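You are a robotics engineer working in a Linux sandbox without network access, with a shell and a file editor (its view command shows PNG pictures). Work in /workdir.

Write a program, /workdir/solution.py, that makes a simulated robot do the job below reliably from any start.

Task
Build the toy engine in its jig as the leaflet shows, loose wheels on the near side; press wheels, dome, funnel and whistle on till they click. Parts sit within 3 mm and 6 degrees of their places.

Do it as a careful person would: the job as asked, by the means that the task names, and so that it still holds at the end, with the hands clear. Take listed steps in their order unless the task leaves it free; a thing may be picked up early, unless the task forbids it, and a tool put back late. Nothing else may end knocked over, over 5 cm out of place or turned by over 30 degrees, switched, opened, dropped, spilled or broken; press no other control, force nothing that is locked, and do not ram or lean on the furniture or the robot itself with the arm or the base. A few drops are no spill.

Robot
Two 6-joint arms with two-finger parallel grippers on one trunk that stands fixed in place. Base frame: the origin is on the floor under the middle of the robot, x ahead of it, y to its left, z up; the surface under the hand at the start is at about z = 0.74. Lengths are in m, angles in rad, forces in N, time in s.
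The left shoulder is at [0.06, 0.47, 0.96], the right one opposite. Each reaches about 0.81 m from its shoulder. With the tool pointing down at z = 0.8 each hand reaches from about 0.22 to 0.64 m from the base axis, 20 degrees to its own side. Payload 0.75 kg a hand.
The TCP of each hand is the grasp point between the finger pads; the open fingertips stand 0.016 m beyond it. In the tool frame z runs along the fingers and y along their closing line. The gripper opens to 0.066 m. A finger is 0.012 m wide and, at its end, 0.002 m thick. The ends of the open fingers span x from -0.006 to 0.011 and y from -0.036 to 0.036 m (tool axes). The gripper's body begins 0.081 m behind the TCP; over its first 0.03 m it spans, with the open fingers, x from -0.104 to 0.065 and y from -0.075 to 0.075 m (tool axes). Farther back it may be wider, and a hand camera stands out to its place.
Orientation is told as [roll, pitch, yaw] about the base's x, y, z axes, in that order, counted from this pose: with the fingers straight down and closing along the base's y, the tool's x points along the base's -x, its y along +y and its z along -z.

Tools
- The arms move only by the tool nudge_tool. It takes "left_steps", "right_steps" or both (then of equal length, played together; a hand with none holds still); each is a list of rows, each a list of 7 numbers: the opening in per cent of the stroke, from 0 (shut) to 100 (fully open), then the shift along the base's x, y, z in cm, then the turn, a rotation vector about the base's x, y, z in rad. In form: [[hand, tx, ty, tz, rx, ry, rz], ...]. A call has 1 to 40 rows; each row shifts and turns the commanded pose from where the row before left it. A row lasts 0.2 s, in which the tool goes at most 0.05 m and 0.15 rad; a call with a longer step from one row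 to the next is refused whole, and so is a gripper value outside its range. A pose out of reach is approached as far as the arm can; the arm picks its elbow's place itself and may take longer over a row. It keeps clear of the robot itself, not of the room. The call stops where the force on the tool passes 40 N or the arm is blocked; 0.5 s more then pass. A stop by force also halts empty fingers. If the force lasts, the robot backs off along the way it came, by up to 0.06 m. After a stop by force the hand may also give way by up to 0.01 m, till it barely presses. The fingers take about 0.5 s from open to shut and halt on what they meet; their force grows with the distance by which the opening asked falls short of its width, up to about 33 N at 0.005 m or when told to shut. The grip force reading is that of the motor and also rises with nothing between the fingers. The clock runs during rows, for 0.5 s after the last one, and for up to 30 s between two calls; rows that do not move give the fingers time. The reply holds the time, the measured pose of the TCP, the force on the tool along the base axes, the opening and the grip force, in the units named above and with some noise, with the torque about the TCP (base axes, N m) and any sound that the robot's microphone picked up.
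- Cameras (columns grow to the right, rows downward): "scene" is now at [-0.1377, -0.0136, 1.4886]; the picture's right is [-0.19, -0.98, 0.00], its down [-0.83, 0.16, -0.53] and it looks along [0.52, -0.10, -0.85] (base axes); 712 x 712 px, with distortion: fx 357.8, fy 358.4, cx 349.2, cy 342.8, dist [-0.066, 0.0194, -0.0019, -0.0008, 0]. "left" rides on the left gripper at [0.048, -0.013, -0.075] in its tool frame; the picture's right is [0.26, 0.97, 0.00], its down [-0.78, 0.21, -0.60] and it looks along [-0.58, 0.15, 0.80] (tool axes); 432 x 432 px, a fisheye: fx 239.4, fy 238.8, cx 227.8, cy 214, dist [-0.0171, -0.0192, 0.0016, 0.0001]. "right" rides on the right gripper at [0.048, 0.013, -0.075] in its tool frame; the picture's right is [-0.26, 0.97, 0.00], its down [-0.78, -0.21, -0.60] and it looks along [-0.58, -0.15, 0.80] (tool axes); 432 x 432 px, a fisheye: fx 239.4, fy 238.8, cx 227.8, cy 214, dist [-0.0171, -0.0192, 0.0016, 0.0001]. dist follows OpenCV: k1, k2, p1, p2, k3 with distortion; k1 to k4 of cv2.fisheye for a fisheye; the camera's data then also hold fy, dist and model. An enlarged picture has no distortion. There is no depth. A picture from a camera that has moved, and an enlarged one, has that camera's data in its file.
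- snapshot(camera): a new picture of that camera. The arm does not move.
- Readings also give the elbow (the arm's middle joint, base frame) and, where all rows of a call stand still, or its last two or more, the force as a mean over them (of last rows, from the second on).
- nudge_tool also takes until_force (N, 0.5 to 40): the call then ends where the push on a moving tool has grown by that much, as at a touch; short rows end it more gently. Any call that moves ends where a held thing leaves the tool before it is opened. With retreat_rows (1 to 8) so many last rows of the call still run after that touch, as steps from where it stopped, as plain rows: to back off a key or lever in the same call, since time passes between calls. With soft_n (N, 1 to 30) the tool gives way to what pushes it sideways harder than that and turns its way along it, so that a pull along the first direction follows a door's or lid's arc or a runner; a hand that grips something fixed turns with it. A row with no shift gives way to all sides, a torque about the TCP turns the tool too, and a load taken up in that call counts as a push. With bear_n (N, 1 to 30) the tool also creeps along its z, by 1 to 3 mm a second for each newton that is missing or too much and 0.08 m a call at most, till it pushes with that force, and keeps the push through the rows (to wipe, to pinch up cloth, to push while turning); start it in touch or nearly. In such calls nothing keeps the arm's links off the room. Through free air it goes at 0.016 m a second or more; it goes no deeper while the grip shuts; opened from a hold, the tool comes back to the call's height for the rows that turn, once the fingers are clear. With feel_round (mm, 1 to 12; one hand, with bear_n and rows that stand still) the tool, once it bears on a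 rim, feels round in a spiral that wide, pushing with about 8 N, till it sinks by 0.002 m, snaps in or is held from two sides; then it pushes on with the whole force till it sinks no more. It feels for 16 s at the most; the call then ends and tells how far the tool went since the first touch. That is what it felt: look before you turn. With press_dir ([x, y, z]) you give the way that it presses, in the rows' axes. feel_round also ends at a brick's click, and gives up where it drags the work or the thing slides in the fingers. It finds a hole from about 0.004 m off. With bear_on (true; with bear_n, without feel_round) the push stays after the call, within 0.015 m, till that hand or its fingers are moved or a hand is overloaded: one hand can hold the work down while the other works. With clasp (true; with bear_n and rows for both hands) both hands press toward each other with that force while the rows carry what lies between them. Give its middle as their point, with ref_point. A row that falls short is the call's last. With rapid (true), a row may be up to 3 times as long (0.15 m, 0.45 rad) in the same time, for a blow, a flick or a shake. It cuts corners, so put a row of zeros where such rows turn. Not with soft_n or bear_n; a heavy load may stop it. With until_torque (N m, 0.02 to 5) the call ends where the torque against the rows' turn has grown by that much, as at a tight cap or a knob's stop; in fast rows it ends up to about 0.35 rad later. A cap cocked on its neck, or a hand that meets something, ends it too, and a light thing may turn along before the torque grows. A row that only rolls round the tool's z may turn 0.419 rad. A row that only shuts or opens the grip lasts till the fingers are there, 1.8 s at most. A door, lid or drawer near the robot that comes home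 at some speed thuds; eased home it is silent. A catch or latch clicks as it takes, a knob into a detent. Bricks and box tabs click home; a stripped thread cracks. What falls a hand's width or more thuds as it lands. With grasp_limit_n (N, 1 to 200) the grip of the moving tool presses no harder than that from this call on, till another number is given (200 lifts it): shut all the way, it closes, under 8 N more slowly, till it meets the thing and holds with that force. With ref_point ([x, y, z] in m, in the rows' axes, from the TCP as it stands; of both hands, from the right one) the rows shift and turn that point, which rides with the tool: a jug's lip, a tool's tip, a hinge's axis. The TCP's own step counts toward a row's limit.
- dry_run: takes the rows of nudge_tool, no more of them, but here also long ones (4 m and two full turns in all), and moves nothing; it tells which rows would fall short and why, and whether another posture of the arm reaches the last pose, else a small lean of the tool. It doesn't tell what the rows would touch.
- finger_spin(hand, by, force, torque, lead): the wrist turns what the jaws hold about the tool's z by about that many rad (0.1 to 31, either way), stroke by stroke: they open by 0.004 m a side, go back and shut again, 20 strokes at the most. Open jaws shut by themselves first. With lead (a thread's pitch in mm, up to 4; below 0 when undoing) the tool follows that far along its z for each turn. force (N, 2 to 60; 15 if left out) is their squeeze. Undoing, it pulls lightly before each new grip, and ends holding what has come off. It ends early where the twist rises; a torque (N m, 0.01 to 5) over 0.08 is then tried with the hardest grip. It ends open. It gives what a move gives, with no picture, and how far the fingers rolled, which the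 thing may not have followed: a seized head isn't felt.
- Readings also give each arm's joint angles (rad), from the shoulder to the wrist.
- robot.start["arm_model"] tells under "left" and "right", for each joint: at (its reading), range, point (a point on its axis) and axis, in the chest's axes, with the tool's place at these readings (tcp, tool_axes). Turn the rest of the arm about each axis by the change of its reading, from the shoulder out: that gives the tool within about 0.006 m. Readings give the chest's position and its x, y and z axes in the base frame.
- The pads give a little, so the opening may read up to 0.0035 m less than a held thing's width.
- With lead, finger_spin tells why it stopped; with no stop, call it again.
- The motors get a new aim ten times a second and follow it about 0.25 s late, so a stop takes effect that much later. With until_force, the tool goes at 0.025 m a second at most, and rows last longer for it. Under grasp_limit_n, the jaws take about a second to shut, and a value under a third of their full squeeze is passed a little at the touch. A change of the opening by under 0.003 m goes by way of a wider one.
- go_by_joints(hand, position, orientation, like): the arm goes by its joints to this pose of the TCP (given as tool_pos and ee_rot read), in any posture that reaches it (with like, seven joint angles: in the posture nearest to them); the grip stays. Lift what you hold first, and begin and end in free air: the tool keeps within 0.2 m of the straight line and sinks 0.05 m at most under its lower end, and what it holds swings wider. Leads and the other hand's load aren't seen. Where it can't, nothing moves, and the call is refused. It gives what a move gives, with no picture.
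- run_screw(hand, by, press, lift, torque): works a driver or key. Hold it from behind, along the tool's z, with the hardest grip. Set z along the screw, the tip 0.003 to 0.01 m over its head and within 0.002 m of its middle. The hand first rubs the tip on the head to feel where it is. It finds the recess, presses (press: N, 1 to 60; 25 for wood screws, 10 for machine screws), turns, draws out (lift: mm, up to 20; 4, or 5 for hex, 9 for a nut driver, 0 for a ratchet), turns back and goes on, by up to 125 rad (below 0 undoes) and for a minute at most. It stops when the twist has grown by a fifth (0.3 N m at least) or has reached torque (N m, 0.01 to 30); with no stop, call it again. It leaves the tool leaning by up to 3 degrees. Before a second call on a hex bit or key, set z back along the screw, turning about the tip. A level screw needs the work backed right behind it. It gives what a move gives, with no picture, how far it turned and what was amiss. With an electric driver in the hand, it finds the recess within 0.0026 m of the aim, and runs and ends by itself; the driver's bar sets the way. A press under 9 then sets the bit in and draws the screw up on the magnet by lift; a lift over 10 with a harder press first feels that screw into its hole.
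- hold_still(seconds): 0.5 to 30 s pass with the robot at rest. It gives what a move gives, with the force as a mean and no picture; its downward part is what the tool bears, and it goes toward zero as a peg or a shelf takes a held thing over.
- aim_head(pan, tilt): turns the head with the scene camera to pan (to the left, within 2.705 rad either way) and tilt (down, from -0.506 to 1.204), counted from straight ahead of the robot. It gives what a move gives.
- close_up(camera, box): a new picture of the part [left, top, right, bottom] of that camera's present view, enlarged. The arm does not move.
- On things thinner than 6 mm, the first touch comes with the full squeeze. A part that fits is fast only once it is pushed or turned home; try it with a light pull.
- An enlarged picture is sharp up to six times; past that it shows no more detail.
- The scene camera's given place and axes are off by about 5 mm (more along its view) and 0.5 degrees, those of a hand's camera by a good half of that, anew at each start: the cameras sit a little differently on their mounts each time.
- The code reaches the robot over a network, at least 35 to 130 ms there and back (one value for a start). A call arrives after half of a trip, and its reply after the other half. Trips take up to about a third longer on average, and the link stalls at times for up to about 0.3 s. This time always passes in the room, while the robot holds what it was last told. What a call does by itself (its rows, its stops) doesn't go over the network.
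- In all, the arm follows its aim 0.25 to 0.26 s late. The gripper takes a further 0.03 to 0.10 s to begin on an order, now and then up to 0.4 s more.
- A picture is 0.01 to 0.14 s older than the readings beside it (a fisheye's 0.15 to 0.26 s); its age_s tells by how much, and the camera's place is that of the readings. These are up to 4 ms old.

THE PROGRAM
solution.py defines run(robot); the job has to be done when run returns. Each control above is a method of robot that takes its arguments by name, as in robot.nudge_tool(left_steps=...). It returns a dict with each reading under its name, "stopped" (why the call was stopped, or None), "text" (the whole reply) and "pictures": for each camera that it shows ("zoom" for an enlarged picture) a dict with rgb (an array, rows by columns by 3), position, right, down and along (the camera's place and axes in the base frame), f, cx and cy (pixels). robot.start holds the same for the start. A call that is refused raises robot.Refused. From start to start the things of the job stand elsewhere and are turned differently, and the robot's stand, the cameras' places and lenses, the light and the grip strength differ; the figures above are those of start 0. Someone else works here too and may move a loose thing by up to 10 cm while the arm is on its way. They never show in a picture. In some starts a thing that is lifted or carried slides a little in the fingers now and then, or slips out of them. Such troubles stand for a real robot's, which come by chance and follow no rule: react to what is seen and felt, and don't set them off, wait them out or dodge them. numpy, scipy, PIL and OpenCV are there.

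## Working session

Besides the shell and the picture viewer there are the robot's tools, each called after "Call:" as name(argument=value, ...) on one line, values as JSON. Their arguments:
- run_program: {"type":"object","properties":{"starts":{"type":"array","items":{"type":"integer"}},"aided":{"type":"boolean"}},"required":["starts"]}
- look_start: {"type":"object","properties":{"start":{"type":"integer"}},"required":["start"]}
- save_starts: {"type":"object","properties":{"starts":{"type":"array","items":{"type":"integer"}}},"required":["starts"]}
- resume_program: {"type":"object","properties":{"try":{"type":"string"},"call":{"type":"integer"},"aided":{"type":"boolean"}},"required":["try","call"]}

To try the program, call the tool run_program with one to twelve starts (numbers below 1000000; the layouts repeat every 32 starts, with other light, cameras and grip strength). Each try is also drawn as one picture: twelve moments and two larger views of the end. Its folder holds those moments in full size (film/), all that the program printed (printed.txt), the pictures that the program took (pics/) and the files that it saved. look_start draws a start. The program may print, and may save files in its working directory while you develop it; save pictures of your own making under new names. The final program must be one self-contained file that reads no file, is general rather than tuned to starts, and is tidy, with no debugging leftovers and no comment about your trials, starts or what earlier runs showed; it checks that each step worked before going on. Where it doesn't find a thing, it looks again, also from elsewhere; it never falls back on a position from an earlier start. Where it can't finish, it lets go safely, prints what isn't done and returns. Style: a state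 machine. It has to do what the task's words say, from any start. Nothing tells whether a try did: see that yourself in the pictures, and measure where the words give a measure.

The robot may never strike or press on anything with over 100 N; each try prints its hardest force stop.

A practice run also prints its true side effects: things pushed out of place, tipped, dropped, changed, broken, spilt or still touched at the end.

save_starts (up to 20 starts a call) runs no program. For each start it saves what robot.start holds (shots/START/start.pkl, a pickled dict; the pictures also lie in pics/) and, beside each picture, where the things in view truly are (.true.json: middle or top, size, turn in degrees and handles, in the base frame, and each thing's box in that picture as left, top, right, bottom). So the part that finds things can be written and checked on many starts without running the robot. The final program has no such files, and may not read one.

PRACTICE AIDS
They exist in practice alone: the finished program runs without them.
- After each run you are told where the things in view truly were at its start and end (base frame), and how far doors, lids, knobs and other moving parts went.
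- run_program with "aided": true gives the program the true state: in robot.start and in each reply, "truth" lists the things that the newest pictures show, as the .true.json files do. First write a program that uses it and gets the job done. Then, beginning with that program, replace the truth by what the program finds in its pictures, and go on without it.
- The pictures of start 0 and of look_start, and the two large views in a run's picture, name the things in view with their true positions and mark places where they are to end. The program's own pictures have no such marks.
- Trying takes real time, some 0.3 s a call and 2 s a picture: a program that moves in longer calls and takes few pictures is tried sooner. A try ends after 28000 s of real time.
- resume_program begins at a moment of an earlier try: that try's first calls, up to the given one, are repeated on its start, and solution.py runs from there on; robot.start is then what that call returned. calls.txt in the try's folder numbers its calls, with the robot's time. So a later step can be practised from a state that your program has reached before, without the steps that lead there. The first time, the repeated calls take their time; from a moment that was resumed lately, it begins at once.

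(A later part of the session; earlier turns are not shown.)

```bash
cd /workdir && cat src/e_arm.py src/f_world.py
```

```text
# ----------------------------------------------------------------------------- arms

SHOULDERS = {"left": np.array([0.06, 0.47, 0.96]), "right": np.array([0.06, -0.47, 0.96])}
UPPER_ARM, CRANK, FOREARM, HAND_LENGTH = 0.30586, 0.1961, 0.2999, 0.1998
JOINT_RANGE = np.array([(-1.75, 1.75), (-1.7, 1.21), (0.2, 3.0), (-2.2, 2.2), (0.13, 2.17), (-3.0, 3.0)]).T
JOINT_SIGNS = {"left": np.array([-1, 1, 1, -1, 1, -1]), "right": np.ones(6)}
COMPLIANCE = np.array([2.9, 2.9, 2.1, 4.0, 4.0, 4.0]) * 1e-3
REVERSAL_DOUBTS = np.array([3.0, 0.7, 1.5, 5.0, 5.0, 5.0]) * 1e-3
DOWN = np.diag([-1.0, 1.0, -1.0])
CAMERA_MOUNTS = {hand: pose((0.0481, -side * 0.0127, -0.0745), rot(Z * -side * 0.2588) @ rot(Y * -0.6395) @ rot(Z * np.pi / 2))
                 for hand, side in zip(HANDS, (1, -1))}


def about_y(angle):
    c, s = np.cos(angle), np.sin(angle)
    return np.array([[c, 0, s], [0, 1, 0], [-s, 0, c]])


def about_z(angle):
    c, s = np.cos(angle), np.sin(angle)
    return np.array([[c, -s, 0], [s, c, 0], [0, 0, 1]])


def links(hand, q):
    """The tool's pose, and a point on each joint's axis with its direction."""
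    waist = about_z(q[0])
    forearm = waist @ about_y(q[1] + q[2])
    rolled = forearm @ about_z(q[3])
    tool = rolled @ about_y(q[4]) @ about_z(q[5])
    shoulder = SHOULDERS[hand]
    elbow = shoulder + waist @ about_y(q[1] + CRANK)[:, 2] * UPPER_ARM
    wrist = elbow + forearm[:, 2] * FOREARM
    return (pose(wrist + tool[:, 2] * HAND_LENGTH, tool), np.array([shoulder, shoulder, elbow, elbow, wrist, wrist]),
            np.array([Z, waist[:, 1], waist[:, 1], forearm[:, 2], rolled[:, 1], tool[:, 2]]))


def forward(hand, q):
    return links(hand, q)[0]


def inverse(hand, tools):
    """The joint angles for tool poses, with the elbow up and the wrist unflipped; NaN out of reach."""
    x, y, z = np.moveaxis(tools[..., :3, 3] - tools[..., :3, 2] * HAND_LENGTH - SHOULDERS[hand], -1, 0)
    cosine = (x * x + y * y + z * z - UPPER_ARM ** 2 - FOREARM ** 2) / (2 * UPPER_ARM * FOREARM)
    waist, bend = np.arctan2(y, x), np.arccos(np.where(np.abs(cosine) < 1, cosine, np.nan))
    lean = np.arctan2(np.hypot(x, y), z) - np.arctan2(FOREARM * np.sin(bend), UPPER_ARM + FOREARM * cosine)
    c, s, cp, sp = np.cos(waist), np.sin(waist), np.cos(lean + bend), np.sin(lean + bend)
    forearm = np.array([[c * cp, s * cp, -sp], [-s, c, 0 * c], [c * sp, s * sp, cp]])
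    m = np.einsum("ij...,...jk->ik...", forearm, tools[..., :3, :3])
    return np.stack([waist, lean - CRANK, bend + CRANK, np.arctan2(m[1, 2], m[0, 2]),
                     np.arccos(m[2, 2].clip(-1, 1)), np.arctan2(m[2, 1], -m[2, 0])], -1)


def jacobian(hand, q, point=(0, 0, 0)):
    """How a point of the tool shifts and turns with each joint."""
    tool, points, axes = links(hand, q)
    return np.c_[np.cross(axes, apply(tool, point) - points), axes].T


def sag_and_friction(hand, q):
    """How far each joint hangs past its aim, and how far it trails its aim when it turns."""
    tool, points, axes = links(hand, q)
    centres = np.array([(points[1] + points[2]) / 2, (points[2] + points[4]) / 2, points[4] + 0.08 * tool[:3, 2]])
    weights = np.array([[0, 0, 0], [7.8, 5.9, 8.8], [0, 5.9, 8.8], [0, 0, 8.8], [0, 0, 8.8], [0, 0, 0]])
    torques = np.einsum("jm,jmk,jk->j", weights, np.cross(centres - points[:, None], -Z), axes)
    return (torques * COMPLIANCE,
            np.array([2.3, 1.2, 4.5, 2.8, 2.5, 3.5]) * 1e-3 + np.abs(torques) * (0, 1.6e-3, 0, 0, 0, 0))


class Calibration:
    """How the hands and their cameras truly lie, as learnt from pictures of the jig and the fingers.

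    The world is the frame in which the jig stands where the head camera put it. The unknowns are
    the robot's place in it and, for each arm, its foot, its joints' offsets and its camera's mount."""

    DOUBTS = np.r_[0.01, 0.01, 0.001, 0.001, 0.001, 0.01,
                   np.tile(np.r_[[0.001] * 6, 0.014, 0.012, 0.014, 0.04, 0.03, 0.03, 0.002, 0.002, 0.0035, [0.004] * 3], 2)]
    NOISE = np.diag([0.25 * MM] * 3 + [0.0012] * 3) ** 2

    def __init__(self, pivot):
        self.pivot, self.sightings, self.mounts = pivot, [], []
        self.errors, self.covariance = np.zeros(len(self.DOUBTS)), np.diag(self.DOUBTS ** 2)

    @staticmethod
    def columns(hand, group):
        first = 6 + 18 * HANDS.index(hand) + 6 * ("foot", "joints", "mount").index(group)
        return slice(first, first + 6)

    def base(self, hand):
        return motion(self.errors[:6] + self.errors[self.columns(hand, "foot")], self.pivot)

    def mount(self, hand):
        return stepped(CAMERA_MOUNTS[hand], self.errors[self.columns(hand, "mount")])

    def tool(self, hand, q):
        return self.base(hand) @ forward(hand, q + self.errors[self.columns(hand, "joints")])

    def joints(self, hand, tools):
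        return inverse(hand, inv(self.base(hand)) @ tools) - self.errors[self.columns(hand, "joints")]

    def camera(self, hand, q):
        """The camera's pose, and how it shifts and turns with each unknown."""
        tool, points, axes = links(hand, q + self.errors[self.columns(hand, "joints")])
        camera, turn = tool @ self.mount(hand), tool[:3, :3]
        slopes = np.zeros((6, len(self.errors)))
        slopes[:, :6] = np.eye(6)
        slopes[:3, 3:6] = np.cross(np.eye(3), camera[:3, 3] - self.pivot).T
        slopes[:, self.columns(hand, "foot")] = slopes[:, :6]
        slopes[:, self.columns(hand, "joints")] = np.c_[np.cross(axes, camera[:3, 3] - points), axes].T
        slopes[:, self.columns(hand, "mount")] = np.kron(np.eye(2), turn)
        return self.base(hand) @ camera, slopes

    def camera_doubt(self, hand, q):
        slopes = self.camera(hand, q)[1]
        return slopes @ self.covariance @ slopes.T + self.NOISE

    def add_sighting(self, hand, q, camera, covariance):
        self.sightings.append((hand, q, camera, np.linalg.inv(covariance + self.NOISE)))
        self.solve()

    def add_mount(self, hand, mount, covariance):
        self.mounts.append((hand, mount, np.linalg.inv(covariance + self.NOISE * 2)))
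        self.solve()

    def solve(self):
        """Least squares over all that was seen; what disagrees with the rest counts for less."""
        for attempt in range(3):
            rows = []
            for hand, q, seen, trust in self.sightings:
                camera, slopes = self.camera(hand, q)
                rows.append((slopes, difference(seen, camera), trust))
            for hand, seen, trust in self.mounts:
                rows.append((np.eye(len(self.errors))[self.columns(hand, "mount")], difference(seen, self.mount(hand)), trust))
            information = np.diag(self.DOUBTS ** -2.0)
            pull = -information @ self.errors
            for slopes, miss, trust in rows:
                extra = slopes @ self.covariance @ slopes.T
                weight = 1 / (1 + miss @ np.linalg.solve(np.linalg.inv(trust) + extra, miss) / 30)
                information = information + weight * slopes.T @ trust @ slopes
                pull = pull + weight * slopes.T @ trust @ miss
            self.errors = self.errors + np.linalg.solve(information, pull)
        self.covariance = np.linalg.inv(information)


class Trouble(Exception):
    """A step did not work."""


class Link:
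    """The robot, with its latest readings and the sounds heard since they were last asked for."""

    def __init__(self, robot):
        self.robot, self.readings, self.sounds = robot, dict(robot.start), []

    def call(self, control, **arguments):
        try:
            reply = getattr(self.robot, control)(**arguments)
        except self.robot.Refused as refusal:
            raise Trouble(f"{control} was refused: {refusal}") from refusal
        self.readings.update(reply)
        self.sounds += [line for line in reply["text"].splitlines() if line.startswith("heard")]
        return reply

    def clicked(self):
        sounds, self.sounds = self.sounds, []
        return any(word in sound for sound in sounds for word in ("snap", "click"))


def tolerance(x, y, z, turn):
    """Tolerances from millimetres along the axes and an angle about each."""
    return np.array([x * MM, y * MM, z * MM, turn, turn, turn])


class Arm:
    """Moves one hand along true poses in the world, making up for its joints' sag and friction.

    goal is where the joints are being steered to, and aim is what the motors are told for that."""

    def __init__(self, link, hand, calibration):
        self.link, self.hand, self.calibration = link, hand, calibration
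        self.opening, self.sides = FULL_GAP, np.zeros(6)
        self.read()
        self.anchor()

    def read(self):
        """Takes the joints' angles from their own coarse readings and from the finer pose of the tool."""
        readings = self.link.readings
        angles = np.array(readings[self.hand + "_joint angles"])[[0, 1, 3, 4, 5, 6]] * JOINT_SIGNS[self.hand]
        roll, pitch, yaw = readings[self.hand + "_ee_rot"]
        tool = pose(readings[self.hand + "_tool_pos"], about_z(yaw) @ about_y(pitch) @ rot(X * roll) @ DOWN)
        weights = np.repeat([6.0, 0.5], 3)
        rows = np.r_[jacobian(self.hand, angles) * weights[:, None], np.eye(6)]
        miss = np.r_[difference(tool, forward(self.hand, angles)) * weights, np.zeros(6)]
        self.q = angles + np.linalg.lstsq(rows, miss, rcond=None)[0]
        self.gap = readings[self.hand + "_finger_gap"]

    def anchor(self):
        """Infers the motors' aim from where the joints have come to rest in free air."""
        sag, friction = sag_and_friction(self.hand, self.q)
        self.goal, self.aim = self.q, self.q - sag + self.sides * friction

    @property
    def tool(self):
        return self.calibration.tool(self.hand, self.q)

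    def reach(self, tools):
        """The joint angles for tool poses; NaN where they are out of range."""
        q = self.calibration.joints(self.hand, tools)
        return np.where(((q > JOINT_RANGE[0]) & (q < JOINT_RANGE[1])).all(-1, keepdims=True), q, np.nan)

    def follow(self, path, **options):
        """Goes through the joint angles of a path, a row each."""
        if not np.isfinite(path).all():
            raise Trouble(f"a pose is out of the {self.hand} arm's reach")
        rows = []
        for q in path:
            turning = ((q - self.goal) * self.sides > 0) | (np.abs(q - self.goal) > 0.001)
            self.sides, self.goal = np.where(turning, np.sign(q - self.goal), self.sides), np.where(turning, q, self.goal)
            sag, friction = sag_and_friction(self.hand, self.goal)
            before, self.aim = self.aim, self.goal - sag + self.sides * friction
            step = difference(forward(self.hand, self.aim), forward(self.hand, before))
            count = int(max(norm(step[:3]) / 0.048, norm(step[3:]) / 0.145)) + 1
            rows += [[100 * float(np.clip(self.opening / FULL_GAP, 0, 1))] + (step * (100, 100, 100, 1, 1, 1) / count).tolist()] * count
        for first_row in range(0, len(rows), 40):
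            reply = self.link.call("nudge_tool", **{self.hand + "_steps": rows[first_row:first_row + 40]}, **options)
            self.read()
            if reply["stopped"]:
                self.sides = np.zeros(6)
                self.anchor()
                raise Trouble(f"the {self.hand} arm was stopped: {reply['stopped']}")

    def swing(self, goal):
        """Moves through free air, straight through the joints' angles, easing in and out."""
        self.anchor()
        path = np.linspace(self.q, goal, 17)
        poses = [forward(self.hand, q) for q in path]
        steps = np.array([difference(b, a) for a, b in zip(poses, poses[1:])])
        rows = np.r_[0, np.cumsum(np.linalg.norm(steps / np.repeat([0.032, 0.11], 3), axis=1))]
        marks = np.r_[0.4, np.arange(1.2, rows[-1] - 1.0, 1.0), rows[-1] - np.array([1.0, 0.4, 0.1, 0])]
        marks = np.unique(marks.clip(min(0.1, rows[-1]), rows[-1]))
        self.follow(np.stack([np.interp(marks, rows, column) for column in path.T], 1))

    def glide(self, target, stride=0.015):
        """Takes the tool straight to a pose through free air, easing in at the end."""
        self.anchor()
        step = difference(target, self.tool)
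        count = int(np.ceil(max(norm(step[:3]) / stride, norm(step[3:]) / 0.08, 1e-6)))
        shares = np.arange(1, count + 1) / count if count < 3 else np.r_[np.arange(1, count), count - 0.3, count] / count
        self.follow(self.calibration.joints(self.hand, np.array([stepped(self.tool, step * share) for share in shares])), soft_n=30)

    def shift(self, vector, stride=0.015):
        self.glide(shifted(self.tool, vector), stride)

    def miss(self, target, point):
        """How far a point of the tool has to shift, and the tool to turn, to get to the target."""
        return difference(target @ pose(point), self.tool @ pose(point))

    def steer(self, miss, point, tolerances, onward=np.zeros(3)):
        """Takes away a miss while going onward. A joint that has to turn back for the miss is used the least."""
        slopes = jacobian(self.hand, self.q, point)
        stride, scaled, doubts = np.linalg.solve(slopes, np.r_[onward, 0, 0, 0]), slopes / tolerances[:, None], np.full(6, 0.008)
        for _ in range(2):
            step = stride + np.linalg.solve(scaled.T @ scaled + np.diag(doubts ** -2.0), scaled.T @ (miss / tolerances))
            doubts = np.where((step * self.sides < 0) & (np.abs(stride) < 0.002), REVERSAL_DOUBTS, 0.008)
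        self.follow(np.linspace(self.goal, self.goal + step, 2 + int(norm(onward) / 0.005))[1:], soft_n=30)

    def lag(self, point):
        """How far a point of the tool is from where it is being steered to."""
        return self.miss(self.calibration.tool(self.hand, self.goal), point)[:3]

    def settle(self, target, tolerances, point=np.zeros(3), tries=6):
        """Corrects the tool's pose till each part of its miss is within the tolerances."""
        for _ in range(tries):
            miss = self.miss(target, point)
            excess = np.abs(miss / tolerances).max()
            held_up = norm(self.lag(point)) > 8 * MM
            if excess < 1 or held_up and norm(miss[:3]) < 3 * MM:
                return
            if held_up:
                raise Trouble(f"something holds the {self.hand} hand up")
            self.steer(miss, point, tolerances * 0.5 / max(1, excess / 2))

    def advance(self, target, point, way, end, stride, patience, gain=0.7):
        """Goes along a way till the target is no farther than end. Tells whether nothing held the tool up.

        It steers back to the line by a share of its miss; while something slows the tool, just its goal is kept on the line.
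        It gives up once the tool has fallen behind by patience, which presses with about a newton a millimetre."""
        behind, miss, lag = 0.0, self.miss(target, point), self.lag(point)
        while (left := miss[:3] @ way) > end + 0.4 * MM:
            onward, aside = min(stride, max(left - end, 1 * MM)), miss if behind < 1 * MM else np.r_[miss[:3] - lag, 0, 0, 0]
            self.steer((aside - np.r_[way * (aside[:3] @ way), 0, 0, 0]) * gain, point, tolerance(0.3, 0.3, 0.3, 0.004), way * onward)
            miss, lag = self.miss(target, point), self.lag(point)
            lost = onward - (left - miss[:3] @ way)
            behind = behind + lost if lost > 0.3 * onward else 0.0
            if behind > (patience if lag @ way > 0.7 * patience else 3 * patience) or norm(np.cross(lag, way)) > 7 * MM:
                return False
        return True

    def loaded(self, q, force, point):
        """Where to steer the joints so that, in a posture, a point of the tool presses with a force on what it rests against."""
        return q + COMPLIANCE * (jacobian(self.hand, q, point)[:3].T @ force)

    def bear(self, force, point):
        self.follow(np.linspace(self.goal, self.loaded(self.q, force, point), 4)[1:], soft_n=30)

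    def wipe(self, tools, force, point):
        """Goes through some poses while a point of the tool presses with a force."""
        self.follow([self.loaded(q, force, point) for q in self.calibration.joints(self.hand, np.array(tools))], soft_n=30)

    def rub(self, point, stroke):
        """Slides a point of the tool to and fro while it bears on a rim. Tells whether it has sunk in."""
        level = apply(self.tool, point)[2]
        self.bear(-Z * 3.5, point)
        for side in [1] * 3 + [-1] * 6 + [1] * 7:
            self.steer(np.zeros(6), point, tolerance(1, 1, 1, 0.01), stroke * side)
            if apply(self.tool, point)[2] < level - 1.3 * MM:
                self.relax()
                return True
        return False

    def relax(self):
        self.bear(np.zeros(3), np.zeros(3))

    def set_gap(self, opening, grip=200):
        self.opening = opening
        self.follow([self.goal] * 4, grasp_limit_n=grip)


# ----------------------------------------------------------------------------- the table

class Thing:
    """One part, where it is believed to be.

    On the engine it has the step that put it there, and it is home once it has clicked or is known to be right down.
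    An axle is astray once it has slid or tipped in its slot; a pushed part has not been seen since it was dragged or raked."""

    def __init__(self, kind, place, step=None):
        self.kind, self.pose, self.step, self.relays, self.presses = kind, place, step, 0, 0
        self.home = self.astray = self.pushed = False

    @property
    def bodies(self):
        return self.kind.bodies(self.pose)

    @property
    def middle(self):
        return apply(self.pose, self.kind.middle)

    @property
    def upright(self):
        return (abs(self.pose[2, 2]) if self.kind.flips else self.pose[2, 2]) > 0.95

    @property
    def propped(self):
        """Whether it lies as it only can when it leans on something."""
        ups = (self.pose @ self.kind.symmetries)[:, 2, :3]
        return max((ups @ rest[2, :3]).max() for rest in self.kind.rests) < (0.99 if self.kind.round else 0.998)

    @property
    def tipped(self):
        """Whether it is an axle that has tipped too far in its slot to take a wheel. More will do if pushing has not levelled it."""
        return self.kind is AXLE and abs(self.pose[2, 2]) > 0.12 + 0.025 * self.presses

    def level(self):
        """Puts it right on the table; close looks leave it a little above or below."""
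        self.pose = shifted(self.pose, Z * (TABLE - apply(self.pose, self.kind.corners)[:, 2].min()))

    def doubt(self, shift, height, turn):
        """Its likely motions on the table; one that leans may also tilt."""
        tilt = turn * self.propped
        return spread_of((shift, shift, max(height, 0.01 * tilt)), (tilt, tilt, 0 if self.kind.round and self.upright and not tilt else turn))


class World:
    """The jig, the leaflet and the parts that have been found. Ghosts are finds that a closer look has not borne out."""

    def __init__(self):
        self.jig, self.leaflet, self.things, self.ghosts = None, None, [], []

    def fixtures(self):
        leaflet = [] if self.leaflet is None else [Body(LEAFLET, self.leaflet, "white")]
        return [Body(STAND, np.eye(4), "black")] + leaflet

    def engine(self, without=None):
        return [Body(JIG, self.jig, "wood")] + [body for thing in self.things if thing.step and thing is not without
                                                for body in thing.bodies]

    def engine_before(self, step):
        """The engine as it will stand when a step's turn has come."""
        return [Body(JIG, self.jig, "wood")] + [body for done in STEPS[:STEPS.index(step)] for body in done.kind.bodies(self.jig @ done.place)]

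    def part_of(self, step):
        return next((thing for thing in self.things if thing.step is step), None)

    def in_line(self, kind, step):
        """The part of a kind that is on the engine in line with a step's place."""
        return first(thing for thing in self.things if thing.kind is kind and thing.step and thing.step.y == step.y)

    @property
    def next_step(self):
        return next(filter(self.lacks, STEPS), None)

    def lacks(self, step):
        return self.part_of(step) is None

    def loose_things(self):
        return [thing for thing in self.things if not thing.step]

    def unsecured(self):
        """The parts on the engine that are not home yet, axles last."""
        return sorted((thing for thing in self.things if thing.step and not thing.home), key=lambda thing: (thing.kind is AXLE, abs(thing.step.y)))

    def loose(self, without=None):
        return [body for thing in self.loose_things() if thing is not without for body in thing.bodies]

    def bodies(self, without=None):
        return self.fixtures() + self.engine(without) + self.loose(without)

    def missing(self):
        """The kinds of the parts that have not been found, one entry a part."""
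        return list((Counter(step.kind for step in STEPS) - Counter(thing.kind for thing in self.things)).elements())

    def forget(self, thing):
        self.things.remove(thing)
        self.ghosts.append(thing)

    def believes(self, thing):
        """Whether a find is within the arms' reach, and not where the like of it has proved false twice."""
        return (min(norm((thing.middle - shoulder)[:2]) for shoulder in SHOULDERS.values()) < 0.85
                and sum(ghost.kind is thing.kind and norm(ghost.middle - thing.middle) < 0.015 for ghost in self.ghosts) < 2)

    def mat_points(self):
        return self.jig[:3, 3] + np.mgrid[-0.2:0.2:0.008, -0.55:0.55:0.008, 0:1].reshape(3, -1).T


class Ground:
    """Views from one eye, laid flat on a stretch of the table, in which parts are found by their colours."""

    STEP = 1.5 * MM

    def __init__(self, views, low, high, known):
        self.views, self.eye, self.low = views, views[0].eye, np.asarray(low, float)
        rows, columns = np.mgrid[low[0]:high[0]:self.STEP, low[1]:high[1]:self.STEP]
        grid = np.stack([rows, columns, np.full(rows.shape, TABLE)], -1)
        self.open = np.zeros(rows.shape, np.uint8)
        self.chances = {colour: np.zeros(rows.shape, np.float32) for colour in COLOURS[1:]}
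        for view in views:
            pixels = view.project(grid)
            fresh = view.shows(pixels, 2) & (self.open == 0)
            self.open[fresh] = 1
            for colour, chance in self.chances.items():
                chance[fresh] = sample(view.chance(colour), pixels[fresh])
        self.guesses = {}
        self.cover(known)

    def cells(self, points):
        """The column and row on which the eye sees each point."""
        drop = np.maximum(self.eye[2] - points[:, 2:], 0.01)
        return ((self.eye + (points - self.eye) * (self.eye[2] - TABLE) / drop)[:, :2] - self.low)[:, ::-1] / self.STEP

    def paint(self, canvas, body, value, origin=(0, 0)):
        for corners in body.shape.corners:
            outline = cv2.convexHull(((self.cells(apply(body.pose, corners)) - origin) * 8).round().astype(np.int32))
            cv2.fillConvexPoly(canvas, outline, value, shift=3)

    def cover(self, bodies):
        """Leaves out what these bodies hide."""
        hidden = np.zeros_like(self.open)
        for body in bodies:
            self.paint(hidden, body, 1)
        self.open &= 1 - cv2.dilate(hidden, np.ones((3, 3), np.uint8))

    def hidden(self, thing):
        """Whether most of a part would not show."""
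        mask = np.zeros_like(self.open)
        for body in thing.bodies:
            self.paint(mask, body, 1)
        return (mask & self.open).sum() <= 0.5 * mask.sum()

    def patches(self, colour):
        mask = cv2.morphologyEx((self.chances[colour] > 0.5) * self.open, cv2.MORPH_OPEN, np.ones((3, 3), np.uint8))
        return [tuple(stats) for stats in cv2.connectedComponentsWithStats(mask)[2][1:] if 35 < stats[4] < 30000]

    def fit(self, kind, place, patch):
        """Slides the part's silhouette over a patch. Gives the area explained, its share of the whole, and the pose."""
        cells = self.cells(apply(place, kind.corners))
        origin = np.floor(cells.min(0)) - 4
        labels = np.zeros((np.ceil(cells.max(0)) + 5 - origin).astype(int)[::-1], np.uint8)
        for label, body in enumerate(kind.bodies(place), 1):
            self.paint(labels, body, label, origin)
        around = cv2.dilate(labels, np.ones((7, 7), np.uint8)).astype(bool) & (labels == 0)
        margin = np.maximum(np.array(labels.shape[::-1]) - patch[2:4], 0) + 5
        corner, size = np.array(patch[:2]) - margin, np.array(patch[2:4]) + 2 * margin

        def window(image):
            return cv2.warpAffine(image, np.c_[np.eye(2), -corner], tuple(map(int, size)), flags=cv2.INTER_NEAREST)

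        def slide(image, template):
            return cv2.matchTemplate(image, template.astype(np.float32), cv2.TM_CCORR)

        seen = window(self.open).astype(np.float32)
        gain = -slide(seen * window(self.chances[kind.colour]), around)
        for label, (_, colour) in enumerate(kind.pieces, 1):
            gain += slide(seen * (1.7 * window(self.chances[colour]) - 0.7), labels == label)
        _, best, _, at = cv2.minMaxLoc(gain)
        share = best / max(slide(seen, labels > 0)[at[::-1]], 0.5 * np.count_nonzero(labels))
        nearer = 1 - kind.height / 2 / (self.eye[2] - TABLE)
        return best, share, shifted(place, np.r_[(corner + at - origin)[::-1] * self.STEP * nearer, 0])

    def guess(self, kind, patch, fallen):
        """The best fit to a patch for each way that the part can lie, the best first; standing is likelier."""
        if (kind, patch, fallen) not in self.guesses:
            centre = np.r_[self.low + (np.array(patch[:2]) + np.array(patch[2:4]) / 2)[::-1] * self.STEP, TABLE]
            centre[:2] += (self.eye - centre)[:2] * kind.height / 2 / (self.eye[2] - TABLE)
            count = 6 if kind is CAB else 30 if kind is PLATE else 12
            upright, fits = [0] if kind.round else np.arange(count) * 2 * np.pi / kind.turns / count, []
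            for k, lie in enumerate(kind.lies if fallen else kind.lies[:1]):
                places = [pose(centre, rot(Z * yaw)) @ lie for yaw in (np.arange(24) * np.pi / 12 if k else upright)]
                area, share, place = self.fit(kind, max((self.fit(kind, place, patch) for place in places), key=lambda fit: fit[0])[2], patch)
                fits.append((area * (0.9 if k else 1), share, place))
            self.guesses[kind, patch, fallen] = sorted(fits, key=lambda fit: -fit[0])
        return self.guesses[kind, patch, fallen]

    def match(self, thing, hiders):
        views = [view for view in self.views if view.shows(view.project(thing.middle), -20)]
        return Match(views or self.views, thing.bodies, hiders, thing.middle, thing.doubt(3 * MM, 0, 0.1))

    def confirms(self, thing, hiders):
        """Whether a part still lies where it was."""
        match = self.match(thing, hiders)
        return match.score > 0.62 and np.abs(match.amounts).max() < 2.5

    def find(self, kinds, hiders, fallen, believes):
        """The parts of these kinds that show, best explained first, each confirmed by its edges."""
        kinds, found, refused = list(kinds), [], set()
        while True:
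            guesses = [(*self.guess(kind, patch, fallen)[0][:2], kind, patch) for kind in dict.fromkeys(kinds)
                       for patch in self.patches(kind.colour) if (kind, patch) not in refused]
            guesses = [guess for guess in guesses if guess[1] > 0.3]
            if not guesses:
                return found
            most, _, kind, patch = max(guesses, key=lambda guess: guess[0] * guess[1])
            things = [Thing(kind, place) for area, _, place in self.guess(kind, patch, fallen) if area > 0.6 * most]
            matches = [(self.match(thing, hiders + [body for other in found for body in other.bodies]), thing) for thing in things]
            match, thing = max(matches, key=lambda pair: pair[0].score + 0.06 * pair[1].upright - 0.06 * pair[1].propped)
            if match.score < 0.62 or not believes(thing):
                refused.add((kind, patch))
                continue
            thing.pose = match.motion @ thing.pose
            found.append(thing)
            kinds.remove(kind)
            self.cover(thing.bodies)
```

```bash
cd /workdir && cat src/h_eyes.py
```

```text
# ----------------------------------------------------------------------------- seeing

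class Bore:
    """A wheel seen so closely that it hides everything but what shows through its hole."""

    colour, margin = "wood", 0.0

    def __init__(self, place):
        self.pose = place

    def hides(self, eye, points, skin=0):
        eye, points = apply(inv(self.pose), eye), apply(inv(self.pose), points)
        crossings = [eye + (points - eye) * ((depth - eye[2]) / (points - eye)[:, 2:]).clip(0, 1) for depth in (0.7 * MM, 11.3 * MM)]
        return np.linalg.norm(np.array(crossings)[..., :2], axis=-1).max(0) > 4.15 * MM


class Eyes:
    """Keeps the world up to date with the head camera and the hands' cameras."""

    def __init__(self, link, world):
        self.link, self.world, self.mats = link, world, {hand: [] for hand in HANDS}

    def head_view(self):
        view = View(self.link.call("snapshot", camera="scene")["pictures"]["scene"])
        view.balance(self.world.mat_points())
        return view

    def enlarged(self, camera, whole, point, radius):
        """A camera's enlarged view of a ball about a point."""
        half = np.clip(whole.focal[0] * radius / norm(point - whole.eye), 36, whole.size.min() / 2)
        u, v = whole.project(point).clip(half, whole.size - half)
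        box = [int(u - half), int(v - half), int(u + half), int(v + half)]
        view = View(self.link.call("close_up", camera=camera, box=box)["pictures"]["zoom"])
        view.pose, view.mat, view.fingers = whole.pose @ inv(whole.given) @ view.pose, whole.mat, whole.fingers
        if camera == "scene":
            view.balance(self.world.mat_points(), whole.mat)
        return view

    def find_jig(self):
        """Finds the jig where the head looks, and the leaflet behind it. Tells whether the jig was there."""
        world, ahead = self.world, 0.7 * self.link.readings["head pan, tilt"][0]
        world.jig = pose((0.48, ahead, TABLE))
        whole = self.head_view()
        for offset in (0, 0.08, -0.08, 0.18, -0.18):
            world.jig = pose((0.48, ahead + offset, TABLE))
            world.jig = Match([whole], world.engine(), [], world.jig[:3, 3], spread_of((0.05, 0.05, 0), (0, 0, 0.03))).motion @ world.jig
            close = self.enlarged("scene", whole, world.jig[:3, 3] + Z * 0.05, 0.19)
            match = Match([close], world.engine(), [], world.jig[:3, 3], spread_of((0.005, 0.005, 0), (0, 0, 0.02)))
            if match.score > 0.6:
                world.jig = match.motion @ world.jig
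                break
        else:
            return False
        guesses = [shifted(world.jig, np.array([x, y, 0])) for x in (0.2, 0.3) for y in (-0.07, 0.07)]
        matches = [(Match([whole], [Body(LEAFLET, guess, "white")], world.engine(), guess[:3, 3],
                          spread_of((0.04, 0.04, 0), (0, 0, 0.15))), guess) for guess in guesses]
        match, guess = max(matches, key=lambda pair: pair[0].score)
        world.leaflet = match.motion @ guess
        return True

    def survey(self, fallen):
        """Checks each loose part with the head camera, and looks for those that are not where they were."""
        world, whole, jig = self.world, self.head_view(), self.world.jig[:3, 3]
        views = [self.enlarged("scene", whole, np.array([x, jig[1] + y, TABLE]), radius)
                 for x, radius in ((0.63, 0.25), (0.36, 0.26)) for y in (0, 0.38, -0.38)]
        ground = Ground(views, jig[:2] - (0.245, 0.62), jig[:2] + (0.37, 0.62), world.fixtures() + world.engine())
        unseen = [thing for thing in world.loose_things() if ground.hidden(thing)]
        gone = [thing for thing in world.loose_things() if thing not in unseen and not ground.confirms(thing, world.bodies(thing))]
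        world.things = [thing for thing in world.things if thing not in gone + unseen]
        ground.cover(world.loose())
        for thing in ground.find(world.missing(), world.bodies(), fallen, world.believes):
            thing.relays = max([other.relays for other in gone if other.kind is thing.kind], default=0)
            if not any(other.kind is thing.kind and norm(other.middle - thing.middle) < 0.025 for other in unseen):
                world.things.append(thing)
        for thing in unseen:
            if thing.kind in world.missing() and all(norm(thing.middle - other.middle) > 0.02 for other in world.things):
                world.things.append(thing)

    def engine_view(self):
        """The head camera's enlarged view of the engine, laid onto the jig."""
        world = self.world
        view = self.enlarged("scene", self.head_view(), world.jig[:3, 3] + Z * 0.07, 0.15)
        match = Match([view], world.engine()[:1], world.engine()[1:] + world.loose(), world.jig[:3, 3] + Z * 0.04, spread_of(4 * MM, 0.008))
        if match.score > 0.5:
            view.pose = inv(match.motion) @ view.pose
        return view

    def hand_view(self, arm):
        self.link.call("hold_still", seconds=0.5)
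        arm.read()
        view = View(self.link.call("snapshot", camera=arm.hand)["pictures"][arm.hand])
        view.ride(arm)
        if len(self.mats[arm.hand]) < 7:
            view.balance(self.world.mat_points())
            self.mats[arm.hand].append(view.mat)
        view.balance(self.world.mat_points(), np.median(self.mats[arm.hand], 0))
        return view

    def sight_engine(self, arm, view, without=None):
        """Matches the engine and learns from it. Gives the motion from where it is believed to be to where it is seen."""
        doubt = 2 * arm.calibration.camera_doubt(arm.hand, arm.q) + np.diag(np.repeat([0.8 * MM, 0.003], 3) ** 2)
        match = Match([view], self.world.engine(without), view.fingers + self.world.loose() + (without.bodies if without else []),
                      view.eye, np.linalg.cholesky(doubt))
        if match.score < 0.55 or match.count < 40:
            return None
        seen = inv(match.motion) @ view.pose
        arm.calibration.add_sighting(arm.hand, arm.q, seen, match.covariance)
        view.ride(arm)
        return view.pose @ inv(seen)

    @staticmethod
    def sight_fingers(arm, view):
        """Learns the camera's mount from how it sees the fingers."""
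        view.pose = arm.calibration.mount(arm.hand)
        match = Match([view], finger_bodies(np.eye(4), arm.gap), [], view.eye, spread_of(3 * MM, 0.005))
        if match.score > 0.6:
            arm.calibration.add_mount(arm.hand, inv(match.motion) @ view.pose, match.covariance)

    def locate(self, view, thing, spread, least=0.62, farthest=np.inf):
        """Matches a part where it is believed to be. Tells whether it shows there."""
        match = Match([view], thing.bodies, view.fingers + self.world.bodies(thing), thing.middle, spread)
        if match.score < least or match.count < 12 or np.abs(match.amounts).max() > farthest:
            return False
        thing.pose = match.motion @ thing.pose
        return True

    def sight_seated(self, view, thing):
        """Matches a part on the engine, in its place or short of it. Tells whether it shows."""
        if thing.kind is AXLE:
            return self.sight_axle(view, thing, 0.55)
        place, entry = self.world.jig @ thing.step.place, self.world.jig[:3, :3] @ thing.step.entry
        spreads = ([((2, 0.6, 0.8), 0), ((3, 1, 1.5), (0, 0.1, 0.06))] if thing.kind is WHEEL
                   else [((1.3, 0.8, 1.5), 0), ((1.3, 0.8, 7), 0)])
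        seen = any(self.locate(view, thing, spread_of(np.array(shift) * MM, turn), 0.6, farthest=5) for shift, turn in spreads)
        thing.pose = shifted(place, entry * (entry @ (thing.middle - apply(place, thing.kind.middle))))
        return seen

    def confirm(self, arm, whole, thing):
        """Whether a hand's view from above shows a part about where it is believed to be."""
        def close():
            return self.enlarged(arm.hand, whole, thing.middle, 0.03 + np.ptp(thing.kind.corners, axis=0).max() / 2)

        self.sight_engine(arm, whole, without=thing)
        if thing.step:
            return self.sight_axle(close(), thing, 0.6, rough=True) if thing.kind is AXLE else self.sight_seated(close(), thing)
        shows = self.locate_loose(arm, close(), thing, 4 * MM, 0.05) or self.refind(whole, thing)
        if shows and thing.kind in (KEEPER, BEAM) and not thing.propped:
            self.tell_side(close(), thing)
        return shows

    def tell_side(self, view, thing):
        """A block has much the same outline on each of its long sides; its inner edges tell on which it lies."""
        options, hiders = [], view.fingers + self.world.bodies(thing)
        for turn in (0, np.pi / 2):
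            rolled = Thing(thing.kind, thing.pose @ motion(np.r_[0, 0, 0, Y * turn], thing.kind.middle))
            rolled.level()
            for doubts, plain in (((4 * MM, 0, 0.05), False), ((0.5 * MM, 0.3 * MM, 0.01), True)):
                match = Match([view], rolled.bodies, hiders, rolled.middle, rolled.doubt(*doubts), plain)
                rolled.pose = match.motion @ rolled.pose
            options.append((match.score + 0.06 * rolled.upright, rolled.pose))
        thing.pose = max([(0.7, thing.pose)] + options, key=lambda option: option[0])[1]

    def locate_loose(self, arm, view, thing, shift, turn):
        height = np.sqrt(arm.calibration.camera_doubt(arm.hand, arm.q)[2, 2] + (0.5 * MM) ** 2)
        return self.locate(view, thing, thing.doubt(shift, height, turn))

    def search(self, view, point, radius, kinds, fallen, without=None):
        """The parts of some kinds that a hand's view shows about a point, beside those that are known."""
        known = view.fingers + self.world.bodies(without)
        return Ground([view], point[:2] - radius, point[:2] + radius, known).find(kinds, known, fallen, self.world.believes)

    def refind(self, view, thing):
        """Searches for a loose part around where it was believed to be. Tells whether it shows."""
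        for found in self.search(view, thing.middle, 0.14, [thing.kind], True, without=thing):
            thing.pose = found.pose
            return True
        return False

    def sight_held(self, view, load, doubt=1.0, wary=False):
        """Matches the part in the fingers, as it was taken or as it has slid since. Tells how well it shows.

        When wary, nothing but a plain slide changes the hold."""
        tool, kind = load.arm.tool, load.thing.kind
        place = tool @ inv(load.taken)

        def match(slide, swing, tilt):
            spread = np.kron(np.eye(2), tool[:3, :3]) @ spread_of((slide, 0.4 * MM, slide), (tilt, swing, tilt))
            if kind is AXLE:
                spread[:3] -= 0.9 * np.outer(place[:3, 2], place[:3, 2]) @ spread[:3]
            return Match([view], kind.bodies(place), view.fingers + self.world.bodies(load.thing),
                         apply(tool, (PAD_MIDDLE, 0, FINGERTIP - 3 * MM)), spread, plain=kind is AXLE)

        sure, best = 0.55 if kind is AXLE else 0.78, match(*np.array([0.5 * MM, 0.008, 0.005]) * doubt)
        if best.score < (0.55 if wary else 0.85):
            slid = max((match(*sizes) for sizes in ((1.5 * MM, 0.03, 0.015), (5 * MM, 0.2, 0.02))), key=lambda option: option.score)
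            if slid.score > max(0.88 if wary else sure, best.score + 0.15):
                best, load.taken, wary = slid, inv(slid.motion @ place) @ tool, False
        if best.score > sure and not wary:
            load.hold = inv(best.motion @ place) @ tool
        return best.score

    def sight_axle(self, view, axle, least, rough=False):
        """Matches an axle in its slot, where it tips over the chassis' far edge: its shaft, or roughly by its wheel. Tells whether it shows."""
        motions = np.array([[0.6 * MM, 0, 0, 0, 0, 0], [0.7 * MM, 0, 0, 0, 0.045, 0], [0, 0.4 * MM, 0, 0, 0, 0],
                            [0, 0, 0, 0, 0, 0.01], [0, 0, 0.2 * MM, 0, 0, 0]]).T * (2.5 if rough else 1)
        match = Match([view], axle.bodies if rough else axle.bodies[1:], view.fingers + self.world.bodies(axle),
                      apply(self.world.jig, (0.02, axle.step.y, 0.028)), np.kron(np.eye(2), self.world.jig[:3, :3]) @ motions, plain=not rough)
        if match.score > least:
            axle.pose = match.motion @ axle.pose
        return match.score > least

    def sight_through_wheel(self, load, axle, doubts):
        """Matches the held wheel's hole and the axle's end that shows in it. Tells of each whether it was there."""
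        def sight_hole():
            hole = Match([view], [Body(WHEEL_FACE, load.place, "red")], [], load.place[:3, 3], spread_of(0.6 * MM, 0), plain=True)
            if hole.score > 0.5:
                load.hold = inv(hole.motion @ load.place) @ load.arm.tool
            return hole.score > 0.5

        whole = self.hand_view(load.arm)
        view = self.enlarged(load.arm.hand, whole, apply(load.place, WHEEL.middle), 0.013)
        held = sight_hole() or self.sight_held(whole, load) > 0 and sight_hole()
        x, y, depth = apply(inv(load.place) @ axle.pose, Z * AXLE.height)
        place = shifted(axle.pose, load.place[:3, :3] @ (-x, -y, 0) * (depth > 0))
        end = Match([view], AXLE.bodies(place)[1:], [Bore(load.place)], apply(place, Z * AXLE.height),
                    np.kron(np.eye(2), self.world.jig[:3, :3]) @ spread_of(np.array(doubts) * MM, 0), plain=True)
        if held and end.score > 0.4:
            axle.pose = end.motion @ place
        return held, held and end.score > 0.4
```

```bash
cd /workdir && cat src/j_job.py && cat dev/ed.py && cat dev/mk.py && grep -n "believes\|ghosts\|forget" src/*
```

```text
# ----------------------------------------------------------------------------- the job

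SETBACKS_A_STEP, PLANS_A_STEP = 8, 60


class Job:
    """The state machine: each state does one thing, checks it, and returns the next state."""

    def __init__(self, robot):
        self.link, self.world = Link(robot), World()
        calibration = Calibration(np.array([0.48, 0, TABLE + 0.04]))
        self.arms = [Arm(self.link, hand, calibration) for hand in HANDS]
        self.eyes = Eyes(self.link, self.world)
        self.hands = Hands(self.link, self.eyes, self.arms, self.world)
        self.plan, self.unsure, self.setbacks, self.plans = None, False, Counter(), Counter()

    def run(self, state):
        while state:
            try:
                state = state()
            except Trouble as trouble:
                print(f"Setback: {trouble}.")
                self.setbacks[self.world.next_step] += 1
                state = self.recover if self.setbacks[self.world.next_step] <= SETBACKS_A_STEP else self.give_up

    def start(self):
        """Clears the view and finds the jig, turning the head if need be, and then the parts."""
        for arm in self.arms:
            arm.swing(arm.reach(PARKING[arm.hand]))
        for pan in (None, 0.0, 0.3, -0.3):
            if pan is not None:
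                self.link.call("aim_head", pan=pan, tilt=1.0)
            if self.eyes.find_jig():
                self.eyes.survey(fallen=False)
                return self.calibrate
        self.world.jig = None
        raise Trouble("the jig is not to be seen")

    def calibrate(self):
        for arm in self.arms[::-1]:
            if arm not in self.hands.calibrated:
                self.hands.calibrate(arm)
        self.hands.sweep(fallen=False)
        return self.choose

    def choose(self):
        world, step = self.world, self.world.next_step
        if len(self.hands.calibrated) < len(self.arms):
            return self.calibrate
        if any(thing.astray for thing in world.things):
            return self.push_back
        if self.unsure:
            return self.survey
        if world.unsecured() and not any(map(world.lacks, STEPS[:6])):
            return self.press
        if step is None:
            return self.finish
        self.plans[step] += 1
        if self.plans[step] > PLANS_A_STEP:
            return self.give_up
        for thing in world.loose_things():
            thing.level()
        self.plan = (step is STEPS[0] or step.kind is PLATE) and plan_ahead(world, self.arms) or plan_step(world, self.arms, step)
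        if not self.plan:
            return self.doubt
        return self.verify if self.plan.raked else self.pick if self.plan.put else self.drag

    def doubt(self):
        """There is no plan: the parts that are needed, and those by the jig, may not lie as they seemed to."""
        world, step = self.world, self.world.next_step
        beside = in_the_way(world, [], [Body(APRON, world.jig)])
        for thing in world.loose_things():
            if (thing.kind is step.kind or thing in beside) and not self.hands.examine(thing):
                world.forget(thing)
        raise Trouble(f"there is no way to fit {step}")

    def verify(self):
        """Has a close look at a part before it is pushed about."""
        thing, before = self.plan.raked, self.plan.raked.middle
        if not self.hands.examine(thing):
            self.world.forget(thing)
            raise Trouble(f"the {thing.kind.name} is not where it was")
        return self.choose if norm((thing.middle - before)[:2]) > 1.5 * MM else self.pick

    def pick(self):
        if not self.hands.grasp(self.plan.thing, self.plan.pick):
            return self.choose
        self.hands.withdraw()
        return self.fit if self.plan.step else self.rake if self.plan.raked else self.set_down

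    def set_down(self):
        self.hands.set_down(self.plan.put)
        return self.choose

    def drag(self):
        return self.survey if self.hands.drag(self.plan) else self.choose

    def rake(self):
        self.hands.rake(self.plan)
        return self.survey

    def fit(self):
        (self.hands.thread if self.plan.step.kind is WHEEL else self.hands.fit)(self.plan.step, self.plan.put)
        return self.inspect

    def inspect(self):
        self.hands.inspect(self.plan.thing)
        return self.choose

    def push_back(self):
        self.hands.push_flush(first(thing for thing in self.world.things if thing.astray))
        return self.choose

    def press(self):
        """Presses home a part that has not clicked or is not right down."""
        thing = self.world.unsecured()[0]
        thing.presses += 1
        if thing.kind is WHEEL:
            self.hands.push_flush(self.world.in_line(AXLE, thing.step))
            self.hands.pinch(thing)
        else:
            if thing.kind is KEEPER:
                self.hands.centre(thing)
            self.hands.push_down(thing)
        if not thing.home and thing.presses > 1:
            raise Trouble(f"{thing.step} does not go home")
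        return self.choose

    def survey(self):
        """Checks the parts on the engine that may have come off, and then those on the table."""
        world = self.world
        for thing in world.unsecured():
            if thing.kind is KEEPER or thing.kind is AXLE and world.in_line(WHEEL, thing.step):
                continue
            if not self.hands.examine(thing):
                world.things.remove(thing)
            thing.astray |= thing.tipped
        for thing in world.loose_things():
            if thing.pushed and not self.hands.examine(thing):
                world.things.remove(thing)
            thing.pushed = False
        self.hands.park()
        self.eyes.survey(fallen=True)
        self.hands.sweep(fallen=True)
        if (step := world.next_step) and step.kind in world.missing():
            if self.hands.examine(dropped_in := Thing(step.kind, world.jig @ step.place, step)):
                world.things.append(dropped_in)
        self.unsure = False
        return self.choose

    def recover(self):
        """Backs the hand out, and puts down what it still holds."""
        if self.world.jig is None:
            return self.start
        self.unsure = True
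        self.hands.unload()
        return self.choose

    def finish(self):
        self.hands.park()
        view = self.eyes.engine_view()
        unseen = [str(thing.step) for thing in self.world.things
                  if thing.kind in (WHEEL, *CAPS) and not (self.eyes.sight_seated(view, thing) or self.hands.examine(thing))]
        self.hands.park()
        print("The engine is built." if not unseen else f"All is fitted, but the last pictures do not confirm {', '.join(unseen)}.")

    def give_up(self):
        """Lets go safely and tells what is not done."""
        for action in (self.hands.unload, self.hands.unload, self.hands.park) if self.world.jig is not None else ():
            with contextlib.suppress(Trouble):
                action()
        print("Not done:", ", ".join(str(step) for step in STEPS if self.world.lacks(step) or not self.world.part_of(step).home))


def run(robot):
    job = Job(robot)
    job.run(job.start)
def sub(path,old,new,count=1):
    p='/workdir/src/'+[f for f in __import__('os').listdir('/workdir/src') if f.startswith(path)][0] if '/' not in path else path
    s=open(p).read()
    assert s.count(old)>=1,('missing',path,old[:60])
    assert count!=1 or s.count(old)==1,('ambiguous',path,old[:60])
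    open(p,'w').write(s.replace(old,new))
def method(path,name,new,indent=4):
    """replaces (or with new='' removes) a def"""
    import re,os
    p='/workdir/src/'+[f for f in os.listdir('/workdir/src') if f.startswith(path)][0]
    s=open(p).read(); pad=' '*indent
    m=list(re.finditer(r'^%sdef %s\(.*\n(?:(?:%s .*)?\n)*'%(pad,name,pad),s,flags=re.M)); assert len(m)==1,(name,len(m)); m=m[0]
    tail='\n'*(len(m.group())-len(m.group().rstrip('\n')))
    open(p,'w').write(s[:m.start()]+(new.strip('\n')+tail if new else '')+s[m.end():])
"""mk.py [halt] [keep] [stop=N] [resume=run/call] [x=file]"""
import sys,glob
a=dict((x.split('=',1)+[''])[:2] for x in sys.argv[1:])
s=''.join(open(f).read() for f in sorted(glob.glob('/workdir/src/*.py')))
if 'clean' not in a:
    s+='\nKEEP=%r\n'%('keep' in a)+open('/workdir/dev/dbg.py').read()
    if 'halt' in a: s+='HALT[0]=%s\n'%(a['halt'] or 1)
    if 'trace' in a: s+='TRACE[0]=True\n'
    if 'stop' in a: s+=f'STOP[0]=lambda job,name: name=="choose" and job.world.next_step is not None and STEPS.index(job.world.next_step)>={a["stop"]} and ({a["stop"]}<6 or not job.world.unsecured())\n'
    if 'resume' in a: r,c=a['resume'].split('/'); s+=f'RESUME[0]="/workdir/runs/{r}/s{int(c):04d}.pkl"\n'
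    for x in a.get('x','').split(',') if 'x' in a else (): s+=open('/workdir/dev/'+x).read()
open('/workdir/solution.py','w').write(s.rstrip('\n')+'\n'); compile(s,'solution.py','exec'); print(len(s.splitlines()),'lines')
src/f_world.py:50:        self.jig, self.leaflet, self.things, self.ghosts = None, None, [], []
src/f_world.py:95:    def forget(self, thing):
src/f_world.py:97:        self.ghosts.append(thing)
src/f_world.py:99:    def believes(self, thing):
src/f_world.py:102:                and sum(ghost.kind is thing.kind and norm(ghost.middle - thing.middle) < 0.015 for ghost in self.ghosts) < 2)
src/f_world.py:205:    def find(self, kinds, hiders, fallen, believes):
src/f_world.py:218:            if match.score < 0.62 or not believes(thing):
src/h_eyes.py:71:        for thing in ground.find(world.missing(), world.bodies(), fallen, world.believes):
src/h_eyes.py:170:        return Ground([view], point[:2] - radius, point[:2] + radius, known).find(kinds, known, fallen, self.world.believes)
src/i_hands.py:128:                    self.world.forget(thing)
src/j_job.py:74:                world.forget(thing)
src/j_job.py:81:            self.world.forget(thing)
```

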